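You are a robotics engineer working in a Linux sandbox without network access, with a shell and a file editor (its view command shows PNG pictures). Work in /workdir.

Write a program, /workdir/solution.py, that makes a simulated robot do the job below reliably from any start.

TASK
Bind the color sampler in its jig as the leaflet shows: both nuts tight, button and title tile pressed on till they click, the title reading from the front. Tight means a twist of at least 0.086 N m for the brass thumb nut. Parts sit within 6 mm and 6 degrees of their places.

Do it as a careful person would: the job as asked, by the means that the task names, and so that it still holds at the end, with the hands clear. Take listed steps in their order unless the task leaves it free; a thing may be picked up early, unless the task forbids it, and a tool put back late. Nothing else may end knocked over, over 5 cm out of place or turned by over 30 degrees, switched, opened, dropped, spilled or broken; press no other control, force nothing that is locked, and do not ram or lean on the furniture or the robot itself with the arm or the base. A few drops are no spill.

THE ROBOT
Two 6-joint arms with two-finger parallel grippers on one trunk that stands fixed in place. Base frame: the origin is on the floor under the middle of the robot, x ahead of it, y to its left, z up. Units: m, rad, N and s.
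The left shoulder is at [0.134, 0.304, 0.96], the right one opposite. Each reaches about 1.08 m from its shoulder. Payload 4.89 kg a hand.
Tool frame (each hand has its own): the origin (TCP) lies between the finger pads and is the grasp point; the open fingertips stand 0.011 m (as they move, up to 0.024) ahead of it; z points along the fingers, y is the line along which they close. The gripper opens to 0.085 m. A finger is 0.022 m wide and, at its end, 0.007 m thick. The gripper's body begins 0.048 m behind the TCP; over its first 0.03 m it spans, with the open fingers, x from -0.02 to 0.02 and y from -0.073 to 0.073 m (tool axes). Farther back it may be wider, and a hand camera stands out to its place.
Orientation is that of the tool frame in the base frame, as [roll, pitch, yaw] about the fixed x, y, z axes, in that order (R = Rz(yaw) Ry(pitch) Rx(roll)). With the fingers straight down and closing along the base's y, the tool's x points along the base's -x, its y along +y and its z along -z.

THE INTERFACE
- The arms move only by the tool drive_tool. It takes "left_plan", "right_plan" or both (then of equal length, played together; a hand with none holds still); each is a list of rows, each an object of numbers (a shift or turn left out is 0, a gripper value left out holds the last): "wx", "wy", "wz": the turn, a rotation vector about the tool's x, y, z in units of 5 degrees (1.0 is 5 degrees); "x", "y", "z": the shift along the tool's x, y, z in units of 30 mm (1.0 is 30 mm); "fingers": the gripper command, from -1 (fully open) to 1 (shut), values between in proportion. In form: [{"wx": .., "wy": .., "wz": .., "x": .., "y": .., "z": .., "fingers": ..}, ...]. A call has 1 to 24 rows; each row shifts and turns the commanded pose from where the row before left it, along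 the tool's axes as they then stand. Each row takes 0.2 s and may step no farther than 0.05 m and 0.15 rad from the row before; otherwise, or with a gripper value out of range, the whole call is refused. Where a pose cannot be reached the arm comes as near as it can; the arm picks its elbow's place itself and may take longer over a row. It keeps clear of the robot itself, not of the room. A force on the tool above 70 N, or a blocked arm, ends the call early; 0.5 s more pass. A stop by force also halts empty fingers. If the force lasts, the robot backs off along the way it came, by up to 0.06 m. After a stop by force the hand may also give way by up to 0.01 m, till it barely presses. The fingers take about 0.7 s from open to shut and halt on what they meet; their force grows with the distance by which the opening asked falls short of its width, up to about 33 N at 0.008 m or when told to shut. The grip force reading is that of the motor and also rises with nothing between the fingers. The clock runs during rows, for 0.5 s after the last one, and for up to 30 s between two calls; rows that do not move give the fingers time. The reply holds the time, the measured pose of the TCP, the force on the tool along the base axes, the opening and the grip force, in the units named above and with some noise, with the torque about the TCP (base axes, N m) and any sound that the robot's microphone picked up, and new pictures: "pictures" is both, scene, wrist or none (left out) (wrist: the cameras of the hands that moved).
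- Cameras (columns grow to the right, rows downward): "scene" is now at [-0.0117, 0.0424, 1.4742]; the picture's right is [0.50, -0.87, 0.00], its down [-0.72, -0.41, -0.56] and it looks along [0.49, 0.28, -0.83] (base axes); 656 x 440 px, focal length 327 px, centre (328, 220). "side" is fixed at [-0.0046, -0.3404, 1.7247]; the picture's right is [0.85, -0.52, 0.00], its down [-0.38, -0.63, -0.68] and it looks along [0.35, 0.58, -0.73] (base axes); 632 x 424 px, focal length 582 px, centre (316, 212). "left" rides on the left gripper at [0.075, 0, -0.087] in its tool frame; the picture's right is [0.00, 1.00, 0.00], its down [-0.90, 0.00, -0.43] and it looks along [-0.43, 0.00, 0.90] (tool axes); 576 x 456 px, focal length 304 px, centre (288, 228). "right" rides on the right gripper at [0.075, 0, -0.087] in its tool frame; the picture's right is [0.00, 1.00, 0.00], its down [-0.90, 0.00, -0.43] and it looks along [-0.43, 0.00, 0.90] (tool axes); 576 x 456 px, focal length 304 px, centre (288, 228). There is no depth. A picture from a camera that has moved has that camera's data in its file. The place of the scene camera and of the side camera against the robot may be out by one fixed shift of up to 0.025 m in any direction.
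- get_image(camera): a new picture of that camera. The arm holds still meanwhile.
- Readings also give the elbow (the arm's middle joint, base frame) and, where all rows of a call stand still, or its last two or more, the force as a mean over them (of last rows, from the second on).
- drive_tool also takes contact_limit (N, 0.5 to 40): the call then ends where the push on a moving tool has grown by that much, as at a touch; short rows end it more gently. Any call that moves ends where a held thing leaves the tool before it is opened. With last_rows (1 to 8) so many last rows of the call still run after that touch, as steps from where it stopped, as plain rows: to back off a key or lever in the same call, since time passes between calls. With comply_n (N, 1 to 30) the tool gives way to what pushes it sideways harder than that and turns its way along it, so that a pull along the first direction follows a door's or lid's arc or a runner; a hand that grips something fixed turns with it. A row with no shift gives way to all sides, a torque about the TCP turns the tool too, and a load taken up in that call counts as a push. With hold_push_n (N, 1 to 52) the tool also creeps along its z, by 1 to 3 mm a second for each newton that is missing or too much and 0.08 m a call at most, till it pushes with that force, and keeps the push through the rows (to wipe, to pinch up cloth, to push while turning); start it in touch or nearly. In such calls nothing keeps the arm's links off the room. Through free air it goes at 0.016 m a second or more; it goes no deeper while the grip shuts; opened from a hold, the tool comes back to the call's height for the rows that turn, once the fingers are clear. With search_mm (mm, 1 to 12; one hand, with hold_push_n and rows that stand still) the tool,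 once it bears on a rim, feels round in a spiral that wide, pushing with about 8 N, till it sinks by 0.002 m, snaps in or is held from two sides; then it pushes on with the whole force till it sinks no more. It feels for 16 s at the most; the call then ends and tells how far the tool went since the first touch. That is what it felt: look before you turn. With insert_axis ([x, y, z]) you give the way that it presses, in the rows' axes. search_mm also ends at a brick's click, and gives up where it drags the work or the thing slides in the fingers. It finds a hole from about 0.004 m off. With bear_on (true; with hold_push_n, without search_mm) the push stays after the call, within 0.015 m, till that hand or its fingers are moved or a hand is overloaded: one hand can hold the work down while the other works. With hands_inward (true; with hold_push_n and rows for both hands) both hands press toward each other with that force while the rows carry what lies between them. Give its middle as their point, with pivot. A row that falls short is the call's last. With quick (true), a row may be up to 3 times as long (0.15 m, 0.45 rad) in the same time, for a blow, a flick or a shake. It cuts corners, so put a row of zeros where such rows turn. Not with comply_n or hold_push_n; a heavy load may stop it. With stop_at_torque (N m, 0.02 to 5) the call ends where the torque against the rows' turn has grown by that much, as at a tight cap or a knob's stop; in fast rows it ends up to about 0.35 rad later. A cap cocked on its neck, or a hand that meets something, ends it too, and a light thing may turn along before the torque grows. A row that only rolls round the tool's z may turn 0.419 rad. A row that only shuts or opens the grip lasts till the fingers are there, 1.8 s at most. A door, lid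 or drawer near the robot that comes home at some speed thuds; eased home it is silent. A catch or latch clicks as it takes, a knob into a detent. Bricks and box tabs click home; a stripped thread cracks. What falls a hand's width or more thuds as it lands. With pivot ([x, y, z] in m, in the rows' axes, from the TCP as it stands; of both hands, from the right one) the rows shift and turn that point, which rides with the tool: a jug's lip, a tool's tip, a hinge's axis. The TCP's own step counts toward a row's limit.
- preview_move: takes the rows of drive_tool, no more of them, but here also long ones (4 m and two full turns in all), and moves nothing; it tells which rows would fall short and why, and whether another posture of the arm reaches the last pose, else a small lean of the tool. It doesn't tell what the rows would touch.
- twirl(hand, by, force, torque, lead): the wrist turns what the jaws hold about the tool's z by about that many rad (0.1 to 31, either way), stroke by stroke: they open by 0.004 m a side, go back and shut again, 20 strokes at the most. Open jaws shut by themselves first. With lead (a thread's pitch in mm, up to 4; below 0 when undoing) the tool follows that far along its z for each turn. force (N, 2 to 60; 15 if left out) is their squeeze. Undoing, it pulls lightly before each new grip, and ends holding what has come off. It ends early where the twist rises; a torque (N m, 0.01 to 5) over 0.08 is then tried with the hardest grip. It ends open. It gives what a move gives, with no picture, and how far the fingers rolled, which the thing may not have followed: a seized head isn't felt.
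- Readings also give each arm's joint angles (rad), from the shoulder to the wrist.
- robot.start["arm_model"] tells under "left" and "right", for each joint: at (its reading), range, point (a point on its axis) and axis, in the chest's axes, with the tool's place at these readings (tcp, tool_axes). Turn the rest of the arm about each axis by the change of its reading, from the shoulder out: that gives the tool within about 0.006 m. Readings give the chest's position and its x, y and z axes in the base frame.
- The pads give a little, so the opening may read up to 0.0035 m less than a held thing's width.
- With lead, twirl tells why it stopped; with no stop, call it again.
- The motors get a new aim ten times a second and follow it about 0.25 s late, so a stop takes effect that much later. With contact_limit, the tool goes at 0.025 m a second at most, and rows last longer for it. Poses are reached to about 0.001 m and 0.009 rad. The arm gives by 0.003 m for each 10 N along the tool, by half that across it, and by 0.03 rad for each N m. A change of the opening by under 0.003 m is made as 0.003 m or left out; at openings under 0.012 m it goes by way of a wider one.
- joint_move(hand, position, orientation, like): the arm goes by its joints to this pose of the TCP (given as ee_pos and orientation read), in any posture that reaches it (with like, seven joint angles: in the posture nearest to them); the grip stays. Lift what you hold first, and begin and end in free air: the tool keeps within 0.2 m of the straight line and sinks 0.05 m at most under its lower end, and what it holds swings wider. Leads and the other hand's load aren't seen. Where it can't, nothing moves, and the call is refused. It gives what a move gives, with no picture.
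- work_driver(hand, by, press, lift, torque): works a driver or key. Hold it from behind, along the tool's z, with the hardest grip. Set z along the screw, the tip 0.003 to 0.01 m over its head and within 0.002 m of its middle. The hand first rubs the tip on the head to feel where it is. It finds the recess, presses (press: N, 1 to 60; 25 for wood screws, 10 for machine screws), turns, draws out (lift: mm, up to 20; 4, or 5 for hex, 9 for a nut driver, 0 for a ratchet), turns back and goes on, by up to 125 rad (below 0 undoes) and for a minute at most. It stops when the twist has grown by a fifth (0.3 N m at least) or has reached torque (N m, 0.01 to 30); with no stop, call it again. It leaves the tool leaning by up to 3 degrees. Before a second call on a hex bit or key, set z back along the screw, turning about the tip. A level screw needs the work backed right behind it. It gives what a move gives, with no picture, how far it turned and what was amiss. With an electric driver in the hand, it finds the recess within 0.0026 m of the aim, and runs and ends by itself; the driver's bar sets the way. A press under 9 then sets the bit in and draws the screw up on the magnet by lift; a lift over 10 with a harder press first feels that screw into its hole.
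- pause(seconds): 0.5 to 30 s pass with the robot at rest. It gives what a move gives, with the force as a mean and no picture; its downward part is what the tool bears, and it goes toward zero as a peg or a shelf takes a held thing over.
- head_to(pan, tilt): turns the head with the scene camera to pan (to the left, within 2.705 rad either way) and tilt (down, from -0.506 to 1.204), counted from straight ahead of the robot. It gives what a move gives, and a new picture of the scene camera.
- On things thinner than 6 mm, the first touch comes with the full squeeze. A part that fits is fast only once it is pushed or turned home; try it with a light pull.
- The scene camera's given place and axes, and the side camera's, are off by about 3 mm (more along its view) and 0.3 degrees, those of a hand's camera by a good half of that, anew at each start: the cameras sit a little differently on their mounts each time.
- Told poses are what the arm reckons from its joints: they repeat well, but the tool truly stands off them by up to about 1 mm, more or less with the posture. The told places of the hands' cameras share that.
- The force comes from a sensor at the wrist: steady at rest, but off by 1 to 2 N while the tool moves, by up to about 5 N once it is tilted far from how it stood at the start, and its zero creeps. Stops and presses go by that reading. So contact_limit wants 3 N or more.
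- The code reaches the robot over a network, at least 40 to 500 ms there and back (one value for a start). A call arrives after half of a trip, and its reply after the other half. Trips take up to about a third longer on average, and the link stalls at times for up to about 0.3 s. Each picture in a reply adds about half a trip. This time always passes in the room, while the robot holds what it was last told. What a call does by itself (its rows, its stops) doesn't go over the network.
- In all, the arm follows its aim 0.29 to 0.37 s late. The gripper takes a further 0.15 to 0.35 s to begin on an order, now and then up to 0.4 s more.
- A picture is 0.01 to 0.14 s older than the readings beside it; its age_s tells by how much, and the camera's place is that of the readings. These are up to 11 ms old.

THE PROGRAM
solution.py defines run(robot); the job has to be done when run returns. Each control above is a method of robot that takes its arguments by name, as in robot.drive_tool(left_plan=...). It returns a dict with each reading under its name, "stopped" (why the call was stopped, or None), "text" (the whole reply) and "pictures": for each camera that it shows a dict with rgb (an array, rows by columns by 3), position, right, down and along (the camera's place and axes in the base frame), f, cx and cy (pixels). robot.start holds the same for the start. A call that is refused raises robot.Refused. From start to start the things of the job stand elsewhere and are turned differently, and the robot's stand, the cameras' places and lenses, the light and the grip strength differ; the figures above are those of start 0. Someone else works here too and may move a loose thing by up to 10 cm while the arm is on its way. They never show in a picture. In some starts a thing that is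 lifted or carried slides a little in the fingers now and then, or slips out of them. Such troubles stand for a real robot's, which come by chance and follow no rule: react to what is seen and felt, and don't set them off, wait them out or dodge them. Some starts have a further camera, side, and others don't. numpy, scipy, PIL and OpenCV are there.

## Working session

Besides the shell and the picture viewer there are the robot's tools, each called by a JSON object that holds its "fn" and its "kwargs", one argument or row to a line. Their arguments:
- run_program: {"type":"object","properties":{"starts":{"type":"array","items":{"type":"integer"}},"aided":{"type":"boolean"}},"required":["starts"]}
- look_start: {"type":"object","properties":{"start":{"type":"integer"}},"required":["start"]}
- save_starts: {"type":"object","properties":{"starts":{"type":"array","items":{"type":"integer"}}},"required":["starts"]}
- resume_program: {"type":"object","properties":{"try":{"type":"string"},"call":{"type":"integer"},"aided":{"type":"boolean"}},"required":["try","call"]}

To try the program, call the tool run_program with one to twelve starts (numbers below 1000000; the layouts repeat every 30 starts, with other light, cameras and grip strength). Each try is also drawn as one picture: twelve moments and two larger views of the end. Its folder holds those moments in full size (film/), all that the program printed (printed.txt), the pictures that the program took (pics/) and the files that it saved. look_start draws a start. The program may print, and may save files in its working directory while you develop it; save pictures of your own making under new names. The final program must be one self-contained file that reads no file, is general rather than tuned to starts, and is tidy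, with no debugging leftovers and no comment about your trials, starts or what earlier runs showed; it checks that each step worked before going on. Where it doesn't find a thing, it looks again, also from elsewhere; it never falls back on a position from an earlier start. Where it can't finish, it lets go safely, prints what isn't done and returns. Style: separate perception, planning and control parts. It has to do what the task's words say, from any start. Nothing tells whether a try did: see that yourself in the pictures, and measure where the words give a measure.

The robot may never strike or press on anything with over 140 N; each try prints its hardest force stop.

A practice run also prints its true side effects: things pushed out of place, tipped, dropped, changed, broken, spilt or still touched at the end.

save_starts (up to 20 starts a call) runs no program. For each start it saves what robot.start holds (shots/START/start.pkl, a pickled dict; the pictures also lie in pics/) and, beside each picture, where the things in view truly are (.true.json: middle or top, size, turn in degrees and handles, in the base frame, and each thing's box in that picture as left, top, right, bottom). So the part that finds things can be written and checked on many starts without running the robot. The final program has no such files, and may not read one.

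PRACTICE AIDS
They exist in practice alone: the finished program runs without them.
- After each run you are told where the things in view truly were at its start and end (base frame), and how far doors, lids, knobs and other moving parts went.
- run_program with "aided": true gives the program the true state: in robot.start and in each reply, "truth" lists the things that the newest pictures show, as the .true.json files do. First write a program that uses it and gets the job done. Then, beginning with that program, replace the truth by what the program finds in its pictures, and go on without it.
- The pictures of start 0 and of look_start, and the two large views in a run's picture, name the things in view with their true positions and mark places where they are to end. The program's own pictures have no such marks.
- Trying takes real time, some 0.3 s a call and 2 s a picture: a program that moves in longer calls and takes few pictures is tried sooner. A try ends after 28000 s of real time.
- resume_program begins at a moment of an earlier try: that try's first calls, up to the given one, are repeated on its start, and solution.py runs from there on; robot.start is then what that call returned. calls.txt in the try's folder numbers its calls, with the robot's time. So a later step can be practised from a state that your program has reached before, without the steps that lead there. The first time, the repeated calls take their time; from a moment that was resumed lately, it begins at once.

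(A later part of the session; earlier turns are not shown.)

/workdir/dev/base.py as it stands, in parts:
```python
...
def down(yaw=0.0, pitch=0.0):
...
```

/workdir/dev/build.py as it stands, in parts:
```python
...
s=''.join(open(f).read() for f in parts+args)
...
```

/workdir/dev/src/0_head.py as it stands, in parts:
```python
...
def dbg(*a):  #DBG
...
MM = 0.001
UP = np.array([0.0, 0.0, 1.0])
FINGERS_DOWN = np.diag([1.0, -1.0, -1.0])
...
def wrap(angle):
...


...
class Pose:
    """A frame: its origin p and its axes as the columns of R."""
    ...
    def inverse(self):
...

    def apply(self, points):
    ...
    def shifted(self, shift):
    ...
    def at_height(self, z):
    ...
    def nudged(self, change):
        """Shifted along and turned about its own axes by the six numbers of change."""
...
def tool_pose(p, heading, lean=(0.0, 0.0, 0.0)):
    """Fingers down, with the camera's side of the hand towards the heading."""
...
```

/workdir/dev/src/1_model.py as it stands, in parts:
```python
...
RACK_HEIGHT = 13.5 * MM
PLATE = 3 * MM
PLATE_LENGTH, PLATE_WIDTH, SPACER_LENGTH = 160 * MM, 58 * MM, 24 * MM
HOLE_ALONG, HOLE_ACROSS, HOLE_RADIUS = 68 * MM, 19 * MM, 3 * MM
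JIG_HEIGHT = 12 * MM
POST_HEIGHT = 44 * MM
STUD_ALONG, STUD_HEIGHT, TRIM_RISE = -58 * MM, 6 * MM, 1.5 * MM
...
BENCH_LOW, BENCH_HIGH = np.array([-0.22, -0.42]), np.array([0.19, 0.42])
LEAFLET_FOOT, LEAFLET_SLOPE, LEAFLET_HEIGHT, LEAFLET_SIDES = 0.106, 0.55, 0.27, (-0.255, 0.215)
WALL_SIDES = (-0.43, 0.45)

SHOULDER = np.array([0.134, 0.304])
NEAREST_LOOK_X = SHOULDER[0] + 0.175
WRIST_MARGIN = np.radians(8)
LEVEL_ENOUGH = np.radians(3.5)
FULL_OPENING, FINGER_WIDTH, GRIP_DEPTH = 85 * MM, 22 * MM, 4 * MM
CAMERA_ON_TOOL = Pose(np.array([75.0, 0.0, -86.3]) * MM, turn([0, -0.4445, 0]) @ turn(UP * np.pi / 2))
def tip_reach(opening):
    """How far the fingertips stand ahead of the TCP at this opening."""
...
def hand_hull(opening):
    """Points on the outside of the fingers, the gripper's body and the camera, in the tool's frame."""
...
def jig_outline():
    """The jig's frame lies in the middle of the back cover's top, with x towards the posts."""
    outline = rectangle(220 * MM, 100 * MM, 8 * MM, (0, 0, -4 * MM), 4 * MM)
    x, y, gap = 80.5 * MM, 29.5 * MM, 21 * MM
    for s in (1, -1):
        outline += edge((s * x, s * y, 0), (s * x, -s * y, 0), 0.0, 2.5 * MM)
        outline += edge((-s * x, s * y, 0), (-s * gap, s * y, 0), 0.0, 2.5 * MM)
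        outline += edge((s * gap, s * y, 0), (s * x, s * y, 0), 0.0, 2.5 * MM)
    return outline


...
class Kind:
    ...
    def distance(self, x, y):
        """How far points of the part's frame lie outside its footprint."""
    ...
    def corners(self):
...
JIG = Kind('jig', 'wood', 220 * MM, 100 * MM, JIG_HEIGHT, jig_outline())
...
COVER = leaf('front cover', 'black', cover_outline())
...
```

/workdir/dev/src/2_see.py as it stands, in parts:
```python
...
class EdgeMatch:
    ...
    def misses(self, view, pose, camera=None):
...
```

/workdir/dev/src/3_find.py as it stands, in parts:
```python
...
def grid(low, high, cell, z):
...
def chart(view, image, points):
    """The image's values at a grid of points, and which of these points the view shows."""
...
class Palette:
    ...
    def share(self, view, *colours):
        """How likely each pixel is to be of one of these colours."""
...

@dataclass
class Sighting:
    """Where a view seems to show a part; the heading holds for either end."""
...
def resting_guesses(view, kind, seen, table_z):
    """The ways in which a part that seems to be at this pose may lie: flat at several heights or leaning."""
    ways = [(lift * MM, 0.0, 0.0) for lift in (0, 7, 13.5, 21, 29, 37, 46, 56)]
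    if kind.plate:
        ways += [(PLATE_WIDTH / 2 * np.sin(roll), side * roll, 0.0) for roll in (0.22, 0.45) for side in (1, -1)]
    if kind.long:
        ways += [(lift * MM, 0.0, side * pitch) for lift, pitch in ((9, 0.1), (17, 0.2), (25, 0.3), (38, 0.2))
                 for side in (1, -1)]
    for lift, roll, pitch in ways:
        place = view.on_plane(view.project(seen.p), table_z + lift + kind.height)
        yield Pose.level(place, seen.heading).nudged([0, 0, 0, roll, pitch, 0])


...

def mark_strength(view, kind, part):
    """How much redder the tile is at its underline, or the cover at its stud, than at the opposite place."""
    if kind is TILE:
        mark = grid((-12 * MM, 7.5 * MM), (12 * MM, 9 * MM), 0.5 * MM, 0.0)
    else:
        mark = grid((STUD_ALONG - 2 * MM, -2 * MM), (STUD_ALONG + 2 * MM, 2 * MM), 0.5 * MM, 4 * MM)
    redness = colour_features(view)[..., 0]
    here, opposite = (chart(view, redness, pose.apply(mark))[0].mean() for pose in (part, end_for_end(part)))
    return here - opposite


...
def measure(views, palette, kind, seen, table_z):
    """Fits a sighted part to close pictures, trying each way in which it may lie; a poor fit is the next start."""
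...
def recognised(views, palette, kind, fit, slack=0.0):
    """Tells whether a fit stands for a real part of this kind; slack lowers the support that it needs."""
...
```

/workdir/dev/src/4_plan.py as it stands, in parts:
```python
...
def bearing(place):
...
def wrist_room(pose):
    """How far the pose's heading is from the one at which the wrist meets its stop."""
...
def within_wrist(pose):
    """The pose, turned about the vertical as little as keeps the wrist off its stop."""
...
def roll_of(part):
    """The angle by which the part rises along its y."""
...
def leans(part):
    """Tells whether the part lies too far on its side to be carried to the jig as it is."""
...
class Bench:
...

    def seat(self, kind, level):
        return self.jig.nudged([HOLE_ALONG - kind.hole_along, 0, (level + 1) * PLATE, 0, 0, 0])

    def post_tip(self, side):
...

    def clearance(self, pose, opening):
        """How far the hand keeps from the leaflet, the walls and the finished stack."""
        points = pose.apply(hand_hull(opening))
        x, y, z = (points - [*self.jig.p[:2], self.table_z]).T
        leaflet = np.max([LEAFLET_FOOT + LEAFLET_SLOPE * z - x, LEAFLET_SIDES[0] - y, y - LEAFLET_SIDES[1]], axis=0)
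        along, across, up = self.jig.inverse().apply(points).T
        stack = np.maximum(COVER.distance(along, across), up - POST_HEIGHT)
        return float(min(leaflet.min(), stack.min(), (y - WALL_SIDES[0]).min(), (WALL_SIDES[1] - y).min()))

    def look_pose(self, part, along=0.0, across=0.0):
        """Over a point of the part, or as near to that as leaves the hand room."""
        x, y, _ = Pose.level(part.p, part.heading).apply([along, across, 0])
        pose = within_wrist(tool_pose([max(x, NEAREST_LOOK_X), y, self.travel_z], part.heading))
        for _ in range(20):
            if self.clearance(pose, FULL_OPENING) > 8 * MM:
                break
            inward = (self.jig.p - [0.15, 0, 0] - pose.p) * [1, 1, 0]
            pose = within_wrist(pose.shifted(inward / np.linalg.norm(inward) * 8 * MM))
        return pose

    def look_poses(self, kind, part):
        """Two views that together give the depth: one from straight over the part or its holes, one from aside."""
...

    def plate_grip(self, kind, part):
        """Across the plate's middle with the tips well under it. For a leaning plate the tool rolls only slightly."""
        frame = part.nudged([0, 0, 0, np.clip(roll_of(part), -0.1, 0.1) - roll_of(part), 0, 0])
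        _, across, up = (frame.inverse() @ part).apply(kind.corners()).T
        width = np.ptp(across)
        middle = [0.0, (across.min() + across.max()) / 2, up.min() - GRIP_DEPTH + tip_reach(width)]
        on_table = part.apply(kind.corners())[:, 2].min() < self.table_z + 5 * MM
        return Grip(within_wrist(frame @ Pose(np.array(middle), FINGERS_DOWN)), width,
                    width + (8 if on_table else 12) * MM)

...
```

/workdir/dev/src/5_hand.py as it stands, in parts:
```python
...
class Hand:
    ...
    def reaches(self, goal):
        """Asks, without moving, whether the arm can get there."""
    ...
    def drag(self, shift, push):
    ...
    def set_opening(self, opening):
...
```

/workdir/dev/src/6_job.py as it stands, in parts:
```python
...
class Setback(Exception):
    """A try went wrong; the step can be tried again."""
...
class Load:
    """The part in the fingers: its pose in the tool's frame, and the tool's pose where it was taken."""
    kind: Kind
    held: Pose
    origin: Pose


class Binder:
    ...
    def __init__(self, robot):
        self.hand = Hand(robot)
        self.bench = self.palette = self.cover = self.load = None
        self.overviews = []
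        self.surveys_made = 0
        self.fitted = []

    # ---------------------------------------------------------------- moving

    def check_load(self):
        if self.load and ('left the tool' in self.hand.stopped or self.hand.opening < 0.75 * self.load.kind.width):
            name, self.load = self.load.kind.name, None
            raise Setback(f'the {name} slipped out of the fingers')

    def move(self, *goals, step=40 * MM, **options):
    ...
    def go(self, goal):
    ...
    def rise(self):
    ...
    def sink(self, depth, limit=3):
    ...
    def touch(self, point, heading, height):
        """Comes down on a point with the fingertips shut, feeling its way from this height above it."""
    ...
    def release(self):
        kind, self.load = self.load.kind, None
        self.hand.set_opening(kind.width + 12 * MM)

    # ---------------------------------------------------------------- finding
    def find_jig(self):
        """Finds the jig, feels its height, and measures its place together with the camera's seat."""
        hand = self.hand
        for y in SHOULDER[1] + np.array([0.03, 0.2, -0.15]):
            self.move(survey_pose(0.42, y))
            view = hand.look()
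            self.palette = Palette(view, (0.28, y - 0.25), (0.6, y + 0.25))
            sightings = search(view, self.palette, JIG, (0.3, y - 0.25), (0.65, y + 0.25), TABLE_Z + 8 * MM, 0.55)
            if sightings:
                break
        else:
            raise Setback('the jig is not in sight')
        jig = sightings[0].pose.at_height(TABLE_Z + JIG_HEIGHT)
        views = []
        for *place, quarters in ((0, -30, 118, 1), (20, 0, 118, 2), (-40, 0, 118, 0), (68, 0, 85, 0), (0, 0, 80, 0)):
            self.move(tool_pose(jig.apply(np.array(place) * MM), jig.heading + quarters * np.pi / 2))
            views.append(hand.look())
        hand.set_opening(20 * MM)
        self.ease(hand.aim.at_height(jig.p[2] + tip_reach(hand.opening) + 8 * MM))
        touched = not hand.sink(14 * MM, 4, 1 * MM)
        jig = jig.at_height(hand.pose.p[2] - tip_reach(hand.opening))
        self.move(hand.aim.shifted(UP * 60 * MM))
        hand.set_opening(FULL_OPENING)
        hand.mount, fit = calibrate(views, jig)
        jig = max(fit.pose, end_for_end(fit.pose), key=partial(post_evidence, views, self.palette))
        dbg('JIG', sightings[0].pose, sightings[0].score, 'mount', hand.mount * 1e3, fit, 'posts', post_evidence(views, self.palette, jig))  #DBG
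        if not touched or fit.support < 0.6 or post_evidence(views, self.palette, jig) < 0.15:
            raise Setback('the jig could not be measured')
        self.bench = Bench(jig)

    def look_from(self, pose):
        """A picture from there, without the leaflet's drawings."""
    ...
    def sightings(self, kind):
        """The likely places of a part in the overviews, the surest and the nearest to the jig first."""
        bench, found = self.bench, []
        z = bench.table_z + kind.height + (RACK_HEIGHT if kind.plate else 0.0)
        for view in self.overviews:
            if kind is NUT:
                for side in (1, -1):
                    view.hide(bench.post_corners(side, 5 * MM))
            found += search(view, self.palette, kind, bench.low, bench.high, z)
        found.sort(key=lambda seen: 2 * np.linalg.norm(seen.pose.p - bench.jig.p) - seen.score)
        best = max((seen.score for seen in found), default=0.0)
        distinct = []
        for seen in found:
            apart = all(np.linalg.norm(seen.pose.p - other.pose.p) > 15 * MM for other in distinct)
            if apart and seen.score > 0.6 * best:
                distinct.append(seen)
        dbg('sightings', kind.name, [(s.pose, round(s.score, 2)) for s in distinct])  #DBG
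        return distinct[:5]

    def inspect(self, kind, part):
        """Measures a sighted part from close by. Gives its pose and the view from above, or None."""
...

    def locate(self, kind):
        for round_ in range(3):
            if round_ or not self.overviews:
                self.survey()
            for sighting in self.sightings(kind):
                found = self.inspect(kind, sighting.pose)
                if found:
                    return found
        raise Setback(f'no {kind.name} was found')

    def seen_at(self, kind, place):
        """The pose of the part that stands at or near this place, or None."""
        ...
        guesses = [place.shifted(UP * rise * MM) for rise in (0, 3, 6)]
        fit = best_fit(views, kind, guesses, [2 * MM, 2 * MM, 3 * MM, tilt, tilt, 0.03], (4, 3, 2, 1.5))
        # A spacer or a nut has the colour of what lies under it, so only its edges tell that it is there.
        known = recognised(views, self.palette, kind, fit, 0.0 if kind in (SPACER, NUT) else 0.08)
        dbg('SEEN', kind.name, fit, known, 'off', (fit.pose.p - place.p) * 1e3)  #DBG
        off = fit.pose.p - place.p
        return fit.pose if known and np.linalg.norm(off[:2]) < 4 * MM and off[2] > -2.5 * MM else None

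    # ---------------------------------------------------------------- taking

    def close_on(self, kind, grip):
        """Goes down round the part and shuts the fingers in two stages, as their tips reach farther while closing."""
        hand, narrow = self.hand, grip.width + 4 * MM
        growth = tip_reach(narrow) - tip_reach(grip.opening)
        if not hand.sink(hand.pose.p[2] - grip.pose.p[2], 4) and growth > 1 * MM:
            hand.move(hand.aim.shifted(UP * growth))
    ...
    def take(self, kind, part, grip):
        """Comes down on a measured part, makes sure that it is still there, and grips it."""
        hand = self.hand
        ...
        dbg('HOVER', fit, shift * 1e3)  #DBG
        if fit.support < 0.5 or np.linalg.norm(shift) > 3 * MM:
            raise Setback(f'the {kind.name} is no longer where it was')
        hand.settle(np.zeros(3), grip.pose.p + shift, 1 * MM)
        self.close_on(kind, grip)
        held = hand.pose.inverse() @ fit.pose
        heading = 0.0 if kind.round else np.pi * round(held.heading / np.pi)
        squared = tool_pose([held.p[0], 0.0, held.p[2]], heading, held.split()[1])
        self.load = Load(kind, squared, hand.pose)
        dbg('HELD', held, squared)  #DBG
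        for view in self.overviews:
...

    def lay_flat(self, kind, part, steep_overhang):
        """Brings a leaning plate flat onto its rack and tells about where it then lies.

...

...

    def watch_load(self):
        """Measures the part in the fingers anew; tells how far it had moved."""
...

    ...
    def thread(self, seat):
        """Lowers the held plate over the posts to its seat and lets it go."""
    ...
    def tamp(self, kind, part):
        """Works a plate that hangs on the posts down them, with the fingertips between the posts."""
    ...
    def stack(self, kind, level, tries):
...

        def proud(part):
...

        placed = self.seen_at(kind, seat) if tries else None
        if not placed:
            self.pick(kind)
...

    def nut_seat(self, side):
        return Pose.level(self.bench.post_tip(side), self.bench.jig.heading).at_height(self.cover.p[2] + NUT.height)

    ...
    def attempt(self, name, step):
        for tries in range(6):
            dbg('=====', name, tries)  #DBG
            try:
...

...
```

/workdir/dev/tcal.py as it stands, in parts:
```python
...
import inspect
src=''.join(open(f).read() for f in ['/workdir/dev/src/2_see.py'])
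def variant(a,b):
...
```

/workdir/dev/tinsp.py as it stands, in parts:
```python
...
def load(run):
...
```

View /workdir/dev/o.png

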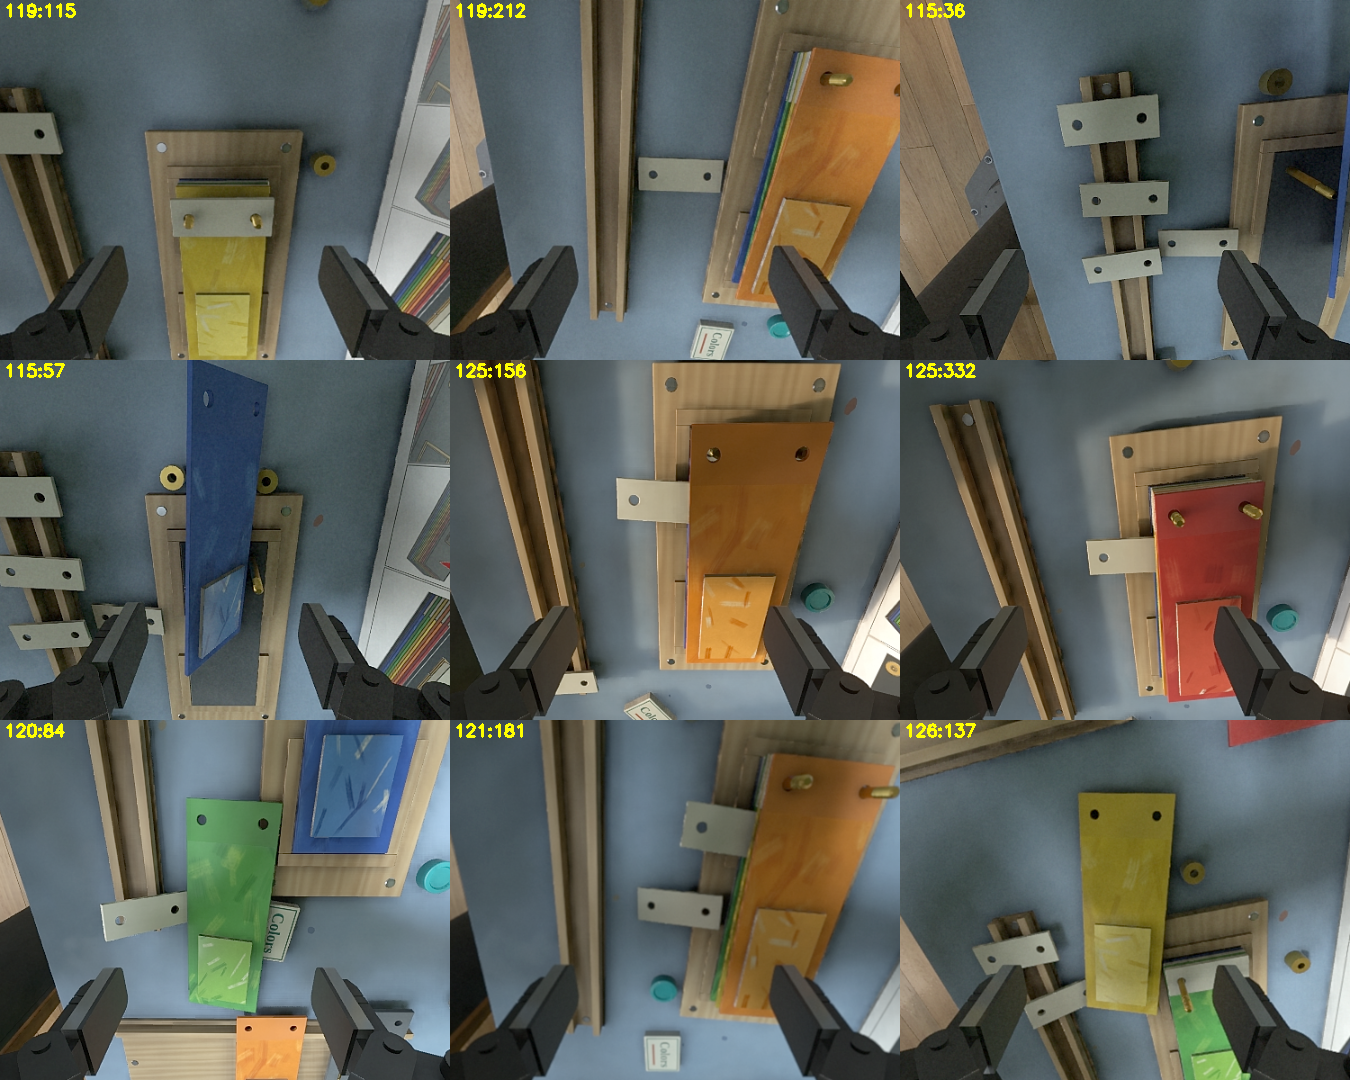

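```bash
cd /workdir && cp -r dev/src dev/src_before_rescue && python3 - <<'EOF'
def sub(f,a,b):
    p='dev/src/'+f; s=open(p).read(); assert s.count(a)==1,(f,a,s.count(a)); open(p,'w').write(s.replace(a,b))
def cut(f,a,b,new):
    p='dev/src/'+f; s=open(p).read(); i=s.index(a); j=s.index(b,i) if b else len(s); open(p,'w').write(s[:i]+new+s[j:])

# ---------------- perception
sub('3_find.py',"for roll in (0.22, 0.45) for side","for roll in (0.22, 0.45, 0.8) for side")
sub('3_find.py','''def mark_strength(''','''def clutter(view, palette, points):
    """How likely it is for each point of a grid that the view shows something other than the bare bench there."""
    free, shown = chart(view, palette.share(view, 'table', 'shade', 'black'), points)
    return np.where(shown, np.clip(1 - 2 * free, 0, 1), 0.1)


def mark_strength(''')

# ---------------- planning
cut('4_plan.py','@dataclass\nclass Grip:','    def seat(','''def finger_ground(near, far):
    """Points under both fingers, between these distances from the tool's axis."""
    ground = grid((-12.5 * MM, near), (12.6 * MM, far), 1 * MM, 0.0)
    return np.vstack([ground, ground * [1, -1, 1]])


def set_down_pose(held, place):
    """The tool's pose that has a held plate at this place, pitched to level it as far as that is safe."""
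    pitch = np.clip(np.arctan2(held.R[0, 2], -held.R[2, 2]), -MOST_PITCH, MOST_PITCH)
    tool = within_wrist(tool_pose(place.p, place.heading + held.heading)).nudged([0, 0, 0, 0, pitch, 0])
    return tool.shifted(place.p - tool.apply(held.p))


@dataclass
class Grip:
    """The tool's pose for taking a part, the part's width between the fingers and their opening on the way down.

    A part can be fitted from a plain grip; any other only serves to lay it down better."""
    pose: Pose
    width: float
    opening: float
    plain: bool = True


class Bench:
    """The measured jig, the stack on it, and the places and ways that follow from them."""

    def __init__(self, jig):
        self.jig = jig
        self.layers = 0
        self.table_z = jig.p[2] - JIG_HEIGHT
        self.racked_z = self.table_z + RACK_HEIGHT + PLATE
        self.travel_z = self.table_z + 97 * MM
        self.low, self.high = jig.p[:2] + BENCH_LOW, jig.p[:2] + BENCH_HIGH

''')
cut('4_plan.py','    def clearance(','    def look_pose(','''    def racked(self, part):
        """Tells whether a plate lies level at the height of the racks, away from the jig."""
        return (part.lean < LEVEL_ENOUGH and abs(part.p[2] - self.racked_z) < 2.5 * MM
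                and self.floor(part.p) == self.table_z)

    def threaded(self, kind, part):
        """Tells whether both holes of a plate are on the posts."""
        holes_ = part.apply([(kind.hole_along, side * HOLE_ACROSS, 0) for side in (1, -1)])
        return all(np.linalg.norm((holes_ - self.post_tip(side))[:, :2], axis=1).min() < 2.5 * MM for side in (1, -1))

    def floor(self, points):
        """The height of the table, the jig, the stack or the posts under the points."""
        along, across, _ = np.moveaxis(self.jig.inverse().apply(points), -1, 0)
        posts = (abs(along - HOLE_ALONG) < 8 * MM) & (abs(across) < HOLE_ACROSS + 5 * MM)
        zones = [posts, COVER.distance(along, across) < 1.5 * MM, JIG.distance(along, across) < 1 * MM]
        heights = self.jig.p[2] + np.array([POST_HEIGHT, (self.layers + 1) * PLATE, -JIG_RIM])
        return np.select(zones, heights, self.table_z)

    def room(self, points):
        """How far the points keep from the leaflet and the walls."""
        x, y, z = (points - [*self.jig.p[:2], self.table_z]).T
        leaflet = np.max([LEAFLET_FOOT + LEAFLET_SLOPE * z - x, LEAFLET_SIDES[0] - y, y - LEAFLET_SIDES[1]], axis=0)
        return float(min(leaflet.min(), (y - WALL_SIDES[0]).min(), (WALL_SIDES[1] - y).min()))

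    def clearance(self, pose, opening):
        """How far the hand keeps from the leaflet, the walls and the finished stack."""
        points = pose.apply(hand_hull(opening))
        along, across, up = self.jig.inverse().apply(points).T
        return min(self.room(points), float(np.maximum(COVER.distance(along, across), up - POST_HEIGHT).min()))

''')
cut('4_plan.py','    def plate_grip(',None,'''    def trail(self, kind, last, origin):
        """The places where a part may have fallen that was missed at last, on its way from origin."""
        back = (origin.p - last.p) * [1, 1, 0]
        length = np.linalg.norm(back) + 1e-9
        points = [last.p + back * min(way / length, 1.0) for way in (10 * MM, 60 * MM)]
        return [Pose.level(p, last.heading).at_height(self.floor(p) + kind.height + 5 * MM) for p in points]

    def slide(self, part):
        """Where to press on a steeply leaning plate, with which heading, and where it is to be drawn.

        At a leaf rack it is tipped by its overhang and drawn onto the rack, elsewhere off what it leans on."""
        roll = roll_of(part)
        side = np.sign(roll)
        uphill = Pose.level(np.zeros(3), part.heading).apply([0, side, 0])
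        level = Pose.level(part.p, part.heading)
        if abs(part.p[1] - self.jig.p[1]) < LEAF_RACKS_FROM:
            press = Pose.level(part.apply([0, -side * 8 * MM, 0]), part.heading + np.pi / 2)
            return press, level.shifted(-uphill * 25 * MM).at_height(self.table_z + PLATE)
        overhang = max(0.0, PLATE_WIDTH - RACK_HEIGHT / np.sin(abs(roll)))
        pivot = part.apply([0, side * (PLATE_WIDTH / 2 - overhang), -PLATE])
        press = Pose.level(pivot + uphill * overhang / 2 + UP * PLATE, part.heading)
        return press, level.shifted(uphill * (PLATE_WIDTH / 2 - overhang + 26 * MM)).at_height(self.racked_z)


class GripPlanner:
    """Chooses the grip on one part. clutter tells how taken points look; misses are tool poses that failed."""

    def __init__(self, bench, kind, part, clutter_at, misses):
        self.bench, self.kind, self.part, self.clutter_at, self.misses = bench, kind, part, clutter_at, misses

    def hindrance(self, grip):
        """A cost for the wrist's stop and for being like a grip that has failed."""
        alike = sum(np.linalg.norm((miss.p - grip.pose.p)[:2]) < 6 * MM
                    and abs(np.sin(miss.heading - grip.pose.heading)) < 0.4 for miss in self.misses)
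        return 6 * alike + 100 * (wrist_room(grip.pose) < WRIST_MARGIN - 0.01)

    def obstacles(self, ground):
        """The share of the ground under the fingertips on which something stands in their way."""
        floor, z = self.bench.floor(ground), ground[..., 2]
        loose = self.clutter_at(ground + UP * (self.bench.table_z + 4 * MM - z)[..., None]) * (z < self.bench.racked_z)
        return float(np.where(floor > self.bench.table_z, floor > z + GRIP_DEPTH + PLATE, loose).mean())

    def across(self, hold, width, plain):
        """The grip across the y of a frame on the plate, and its cost. The tool follows the plate's lean only so far."""
        bench, roll, pitch = self.bench, roll_of(hold), -np.arcsin(hold.R[2, 0])
        frame = hold.nudged([0, 0, 0, np.clip(roll, -0.1, 0.1) - roll, np.clip(pitch, -MOST_PITCH, MOST_PITCH) - pitch, 0])
        section = [(0, y, z) for y in (-width / 2, width / 2) for z in (0, -PLATE)]
        _, across, up = (frame.inverse() @ hold).apply(section).T
        width = np.ptp(across)
        opening = width + (8 if (hold.apply(section)[:, 2] < bench.table_z + 5 * MM).any() else 12) * MM
        tips = frame @ Pose(np.array([0.0, (across.min() + across.max()) / 2, up.min() - GRIP_DEPTH]), FINGERS_DOWN)
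        swept = tips.apply(finger_ground(width / 2, opening / 2 + 7 * MM))
        lack = (bench.floor(swept) - swept[..., 2]).max()
        tips = tips.shifted(UP * max(0.0, lack - 2.5 * MM))
        pose = within_wrist(tips.nudged([0, 0, -tip_reach(width), 0, 0, 0]))
        hull = pose.apply(hand_hull(opening))
        grip = Grip(pose, width, opening, plain and not leans(hold))
        return (12 * self.obstacles(tips.apply(finger_ground(width / 2 + 2.5 * MM, opening / 2 + 9 * MM)))
                + max(0.0, lack - 4.5 * MM) / (1.5 * MM) + 10 * abs(roll) + 2 * (not plain) + self.hindrance(grip)
                + max(0.0, (bench.floor(hull) - hull[:, 2]).max() - 3 * MM, 3 * MM - bench.room(hull)) / MM), grip

    def plain_grip(self):
        return self.across(self.part, PLATE_WIDTH, True)[1]

    def plate_grip(self):
        """The plain grip across the middle where it has room, else one along a leaf or across a spacer's short side."""
        if self.bench.racked(self.part) and not self.misses:
            return self.plain_grip()
        options = [self.across(self.part, PLATE_WIDTH, True)]
        if self.kind.long:
            holds = [((x, 0, 0, 0, 0, 0), PLATE_WIDTH) for x in np.array([17, -17, 34, -34, 51, -51, 68, -68]) * MM]
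        else:
            holds = [((0, y, 0, 0, 0, side * np.pi / 2), SPACER_LENGTH)
                     for y in np.array([0, 10, -10, 20, -20]) * MM for side in (1, -1)]
        for change, width in holds:
            cost, grip = self.across(self.part.nudged(change), width, False)
            options.append((cost + np.linalg.norm(change[:2]) / (50 * MM), grip))
        dbg('GRIP', [(round(float(c), 1), (self.part.inverse() @ g.pose).p[:2].round(3), round(g.width, 3)) for c, g in [options[0]] + sorted(options, key=lambda option: option[0])[:2]])  #DBG
        return min(options, key=lambda option: option[0])[1]

    def small_grip(self, pitch):
        """The grip whose fingers come down on the freest ground.

        The tool is pitched so that the wrist stands farther out, which lets the arm reach close to the body."""
        bench, kind, part = self.bench, self.kind, self.part
        if kind.round:
            headings = bench.jig.heading + np.arange(24) * np.pi / 12
        else:
            headings = part.heading + np.array([0, np.pi])
        tips_z = part.p[2] - kind.height + max(3 * MM, 1.2 * MM + FINGER_WIDTH / 2 * np.sin(pitch))
        shifts = np.array([0, 0.5, -0.5, 1, -1]) * min(0.4 * kind.length, 8 * MM)
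        options = []
        for heading, shift, play in product(headings, shifts, (12 * MM, 6 * MM)):
            outward, opening = np.cos(heading - bearing(part.p)), kind.width + play
            tips = tool_pose(part.p, heading).at_height(tips_z).nudged([shift, 0, 0, 0, 0, 0])
            pose = tips.nudged([0, 0, 0, 0, -np.copysign(pitch, outward), 0])
            grip = Grip(pose.nudged([0, 0, -tip_reach(kind.width), 0, 0, 0]), kind.width, opening)
            ground = tips.apply(finger_ground(kind.width / 2 + 3 * MM, opening / 2 + 11 * MM))
            cost = (60 * self.obstacles(ground) + abs(shift) / (5 * MM) + (12 * MM - play) / (5 * MM)
                    + 0.2 * abs(wrap(heading - bench.jig.heading)) + 40 * pitch * (1 - abs(outward))
                    + max(0.0, 5 * MM - bench.clearance(grip.pose, opening)) / MM + self.hindrance(grip))
            options.append((cost, grip))
        dbg('grips', [(round(c, 2), g.pose, g.opening) for c, g in sorted(options, key=lambda option: option[0])[:3]])  #DBG
        return min(options, key=lambda option: option[0])[1]
''')
sub('1_model.py','JIG_HEIGHT = 12 * MM\n','JIG_HEIGHT, JIG_RIM = 12 * MM, 4 * MM\n')
sub('1_model.py','8 * MM, (0, 0, -4 * MM), 4 * MM)','JIG_HEIGHT - JIG_RIM, (0, 0, -JIG_RIM), 4 * MM)')
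sub('1_model.py','WALL_SIDES = (-0.43, 0.45)\n','WALL_SIDES = (-0.43, 0.45)\nLEAF_RACKS_FROM = 0.2\n')
sub('1_model.py','LEVEL_ENOUGH = np.radians(3.5)\n','LEVEL_ENOUGH, MOST_PITCH = np.radians(3.5), np.radians(18)\n')

# ---------------- control
sub('6_job.py','''    """The part in the fingers: its pose in the tool's frame, and the tool's pose where it was taken."""
    kind: Kind
''','''    """The part in the fingers: its width between them, its pose in the tool's frame, and where the tool took it."""
    kind: Kind
    width: float
''')
sub('6_job.py','''        self.bench = self.palette = self.cover = self.load = None
        self.overviews = []
        self.surveys_made = 0
        self.fitted = []
''','''        self.bench = self.palette = self.cover = self.load = None
        self.overviews = []
        self.surveys_made = 0
        self.fitted = []
        self.vacancy = None  # a place on a rack that a leaf has been taken from
        self.trail = []  # where a part that has slipped may lie
        self.misses = []  # the tool's poses of the grips that have failed in this step
''')
sub('6_job.py','''0.75 * self.load.kind.width):
            name, self.load = self.load.kind.name, None
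            raise Setback(f'the {name} slipped out of the fingers')
''','''0.75 * self.load.width):
            load, self.load = self.load, None
            self.trail = self.bench.trail(load.kind, self.hand.pose @ load.held, load.origin)
            raise Setback(f'the {load.kind.name} slipped out of the fingers')
''')
sub('6_job.py','''        kind, self.load = self.load.kind, None
        self.hand.set_opening(kind.width + 12 * MM)
''','''        width, self.load = self.load.width, None
        self.hand.set_opening(width + 12 * MM)
''')
sub('6_job.py','seen.score > 0.6 * best','seen.score > 0.5 * best')
sub('6_job.py','return distinct[:5]','return distinct[:7]')
sub('6_job.py','''    def locate(self, kind):
        for round_''','''    def locate(self, kind):
        """Looks for a part where one has just fallen, else over the whole bench."""
        for place in self.trail:
            found = self.inspect(kind, place)
            if found:
                self.trail = [found[0]]
                return found
        for round_''')
sub('6_job.py','''    # ---------------------------------------------------------------- taking
''','''    def on_posts(self, kind, seat):
        """The pose of a plate that lies on its seat or hangs on the posts above it, or None."""
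        placed = self.seen_at(kind, seat)
        if placed is None:
            views = [self.look_from(pose) for pose in self.bench.look_poses(kind, seat)]
            fit = measure(views, self.palette, kind, seat, self.bench.table_z)
            dbg('SEEN high', kind.name, fit, recognised(views, self.palette, kind, fit), self.bench.threaded(kind, fit.pose))  #DBG
            if recognised(views, self.palette, kind, fit) and fit.pose.p[2] > seat.p[2] - 2.5 * MM:
                placed, self.trail = fit.pose, [fit.pose]
        return placed if placed and self.bench.threaded(kind, placed) else None

    # ---------------------------------------------------------------- taking
''')
sub('6_job.py','''        hand = self.hand
        hand.set_opening(grip.opening)
        top =''','''        hand = self.hand
        self.misses.append(grip.pose)
        hand.set_opening(grip.opening)
        top =''')
sub('6_job.py','''        if fit.support < 0.5 or np.linalg.norm(shift) > 3 * MM:
''','''        if fit.support < 0.5 or np.linalg.norm(shift) > 3 * MM:
            self.misses.pop()
''')
sub('6_job.py','''        heading = 0.0 if kind.round else np.pi * round(held.heading / np.pi)
''','''        heading = 0.0 if kind.round else np.pi / 2 * round(held.heading / (np.pi / 2))
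''')
sub('6_job.py','''        self.load = Load(kind, squared, hand.pose)
''','''        self.load, self.misses, self.trail = Load(kind, grip.width, squared, hand.pose), [], []
''')
cut('6_job.py','    def lay_flat(','    def watch_load(','''    def planner(self, kind, part, view):
        return GripPlanner(self.bench, kind, part, partial(clutter, view, self.palette), self.misses)

    def draw_flat(self, kind, part):
        """Draws a leaf flat that leans too steeply for the fingers to hold it; tells about where it then lies."""
        press, place = self.bench.slide(part)
        self.touch(press.p, press.heading, part.apply(kind.corners())[:, 2].max() - press.p[2] + 6 * MM)
        self.hand.drag((place.p - part.p) * [1, 1, 0], 4)
        self.rise()
        return place

    def lay_down(self, place):
        """Sets the held plate down at a rack, where it comes to lie flat."""
        self.rise()
        self.go(set_down_pose(self.load.held, place.shifted(UP * 25 * MM)))
        self.sink(25 * MM + RACK_HEIGHT)
        self.release()
        self.rise()

    def pick_plate(self, kind):
        """Takes a plate with the plain grip. One that leans or is hemmed in is first laid down better."""
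        part, view = self.locate(kind)
        grip = self.planner(kind, part, view).plate_grip()
        for steep in (0.32, 0.37, 0.28, 0.32):
            if grip.plain:
                self.take(kind, part, grip)
                if kind.long and self.vacancy is None and self.bench.racked(part):
                    self.vacancy = part
                return
            drawn = kind.long and abs(roll_of(part)) > steep
            if drawn:
                place = self.draw_flat(kind, part)
            else:
                place = self.vacancy or (self.bench.slide(part)[1] if leans(part) else part)
                self.take(kind, part, grip)
                self.lay_down(place)
            self.trail = [place, part]
            part, view = self.locate(kind)
            planner = self.planner(kind, part, view)
            grip = planner.plate_grip() if drawn or leans(part) else planner.plain_grip()
        raise Setback(f'the {kind.name} could not be laid flat')

    def pick_small(self, kind):
        """Takes a small part with the most upright grip that the arm can reach."""
        part, view = self.locate(kind)
        for pitch in (0.0, MOST_PITCH / 2, MOST_PITCH):
            grip = self.planner(kind, part, view).small_grip(pitch)
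            if self.hand.reaches(grip.pose.shifted(np.array([-3, 0, -3]) * MM)):
                return self.take(kind, part, grip)
        raise Setback(f'the {kind.name} is out of reach')

    def pick(self, kind):
        (self.pick_plate if kind.plate else self.pick_small)(kind)
        self.rise()

''')
cut('6_job.py','        placed = self.seen_at(kind, seat) if tries else None\n        if not placed:','    def nut_seat','''        placed = self.on_posts(kind, seat) if tries else None
        if not placed:
            self.pick(kind)
            self.thread(seat)
            placed = self.on_posts(kind, seat)
        if placed and proud(placed) > 2 * MM:
            self.tamp(kind, placed)
            placed = self.on_posts(kind, seat)
        if not placed or proud(placed) > 2.3 * MM:
            raise Setback(f'the {kind.name} is not down on the stack')
        self.cover, self.bench.layers = placed, level + 1
        self.fitted.append((kind, placed))

''')
sub('6_job.py','''        for tries in range(6):
            dbg('=====\'''','''        self.trail, self.misses = [], []
        for tries in range(8):
            dbg('=====\'''')
EOF
python3 dev/build.py dropper.py
```

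```text
1612 lines
```

```bash
cd /workdir && wc -l dev/src/*.py solution.py && ls dev && cat dev/dropper.py
```

```text
    84 dev/src/0_head.py
   174 dev/src/1_model.py
   173 dev/src/2_see.py
   222 dev/src/3_find.py
   257 dev/src/4_plan.py
   132 dev/src/5_hand.py
   538 dev/src/6_job.py
    32 dev/src/dropper.py
    10 dev/src/only1.py
    12 dev/src/pitchy.py
    26 dev/src/probe.py
     4 dev/src/shim.py
    75 dev/src/t1.py
    24 dev/src/t2.py
    30 dev/src/t3.py
    34 dev/src/t4.py
  1612 solution.py
  3439 total
base.py
brief.py
build.py
cov.pkl
crop.py
ds.py
geo.py
jigfit.py
last_built.py
lib.py
mont.py
o.png
sec.sh
showv.py
src
src_before_rescue
src_v0
stats.py
sup.py
tb.py
tbm.py
tbut.py
tcal.py
tcol.py
tcov.py
tcov2.py
tcov3.py
tcov4.py
tcov5.py
thb.py
theld.py
tinsp.py
tmeas.py
tsearch.py
tsil.py
tsmall.pycat: dev/dropper.py: No such file or directory
```

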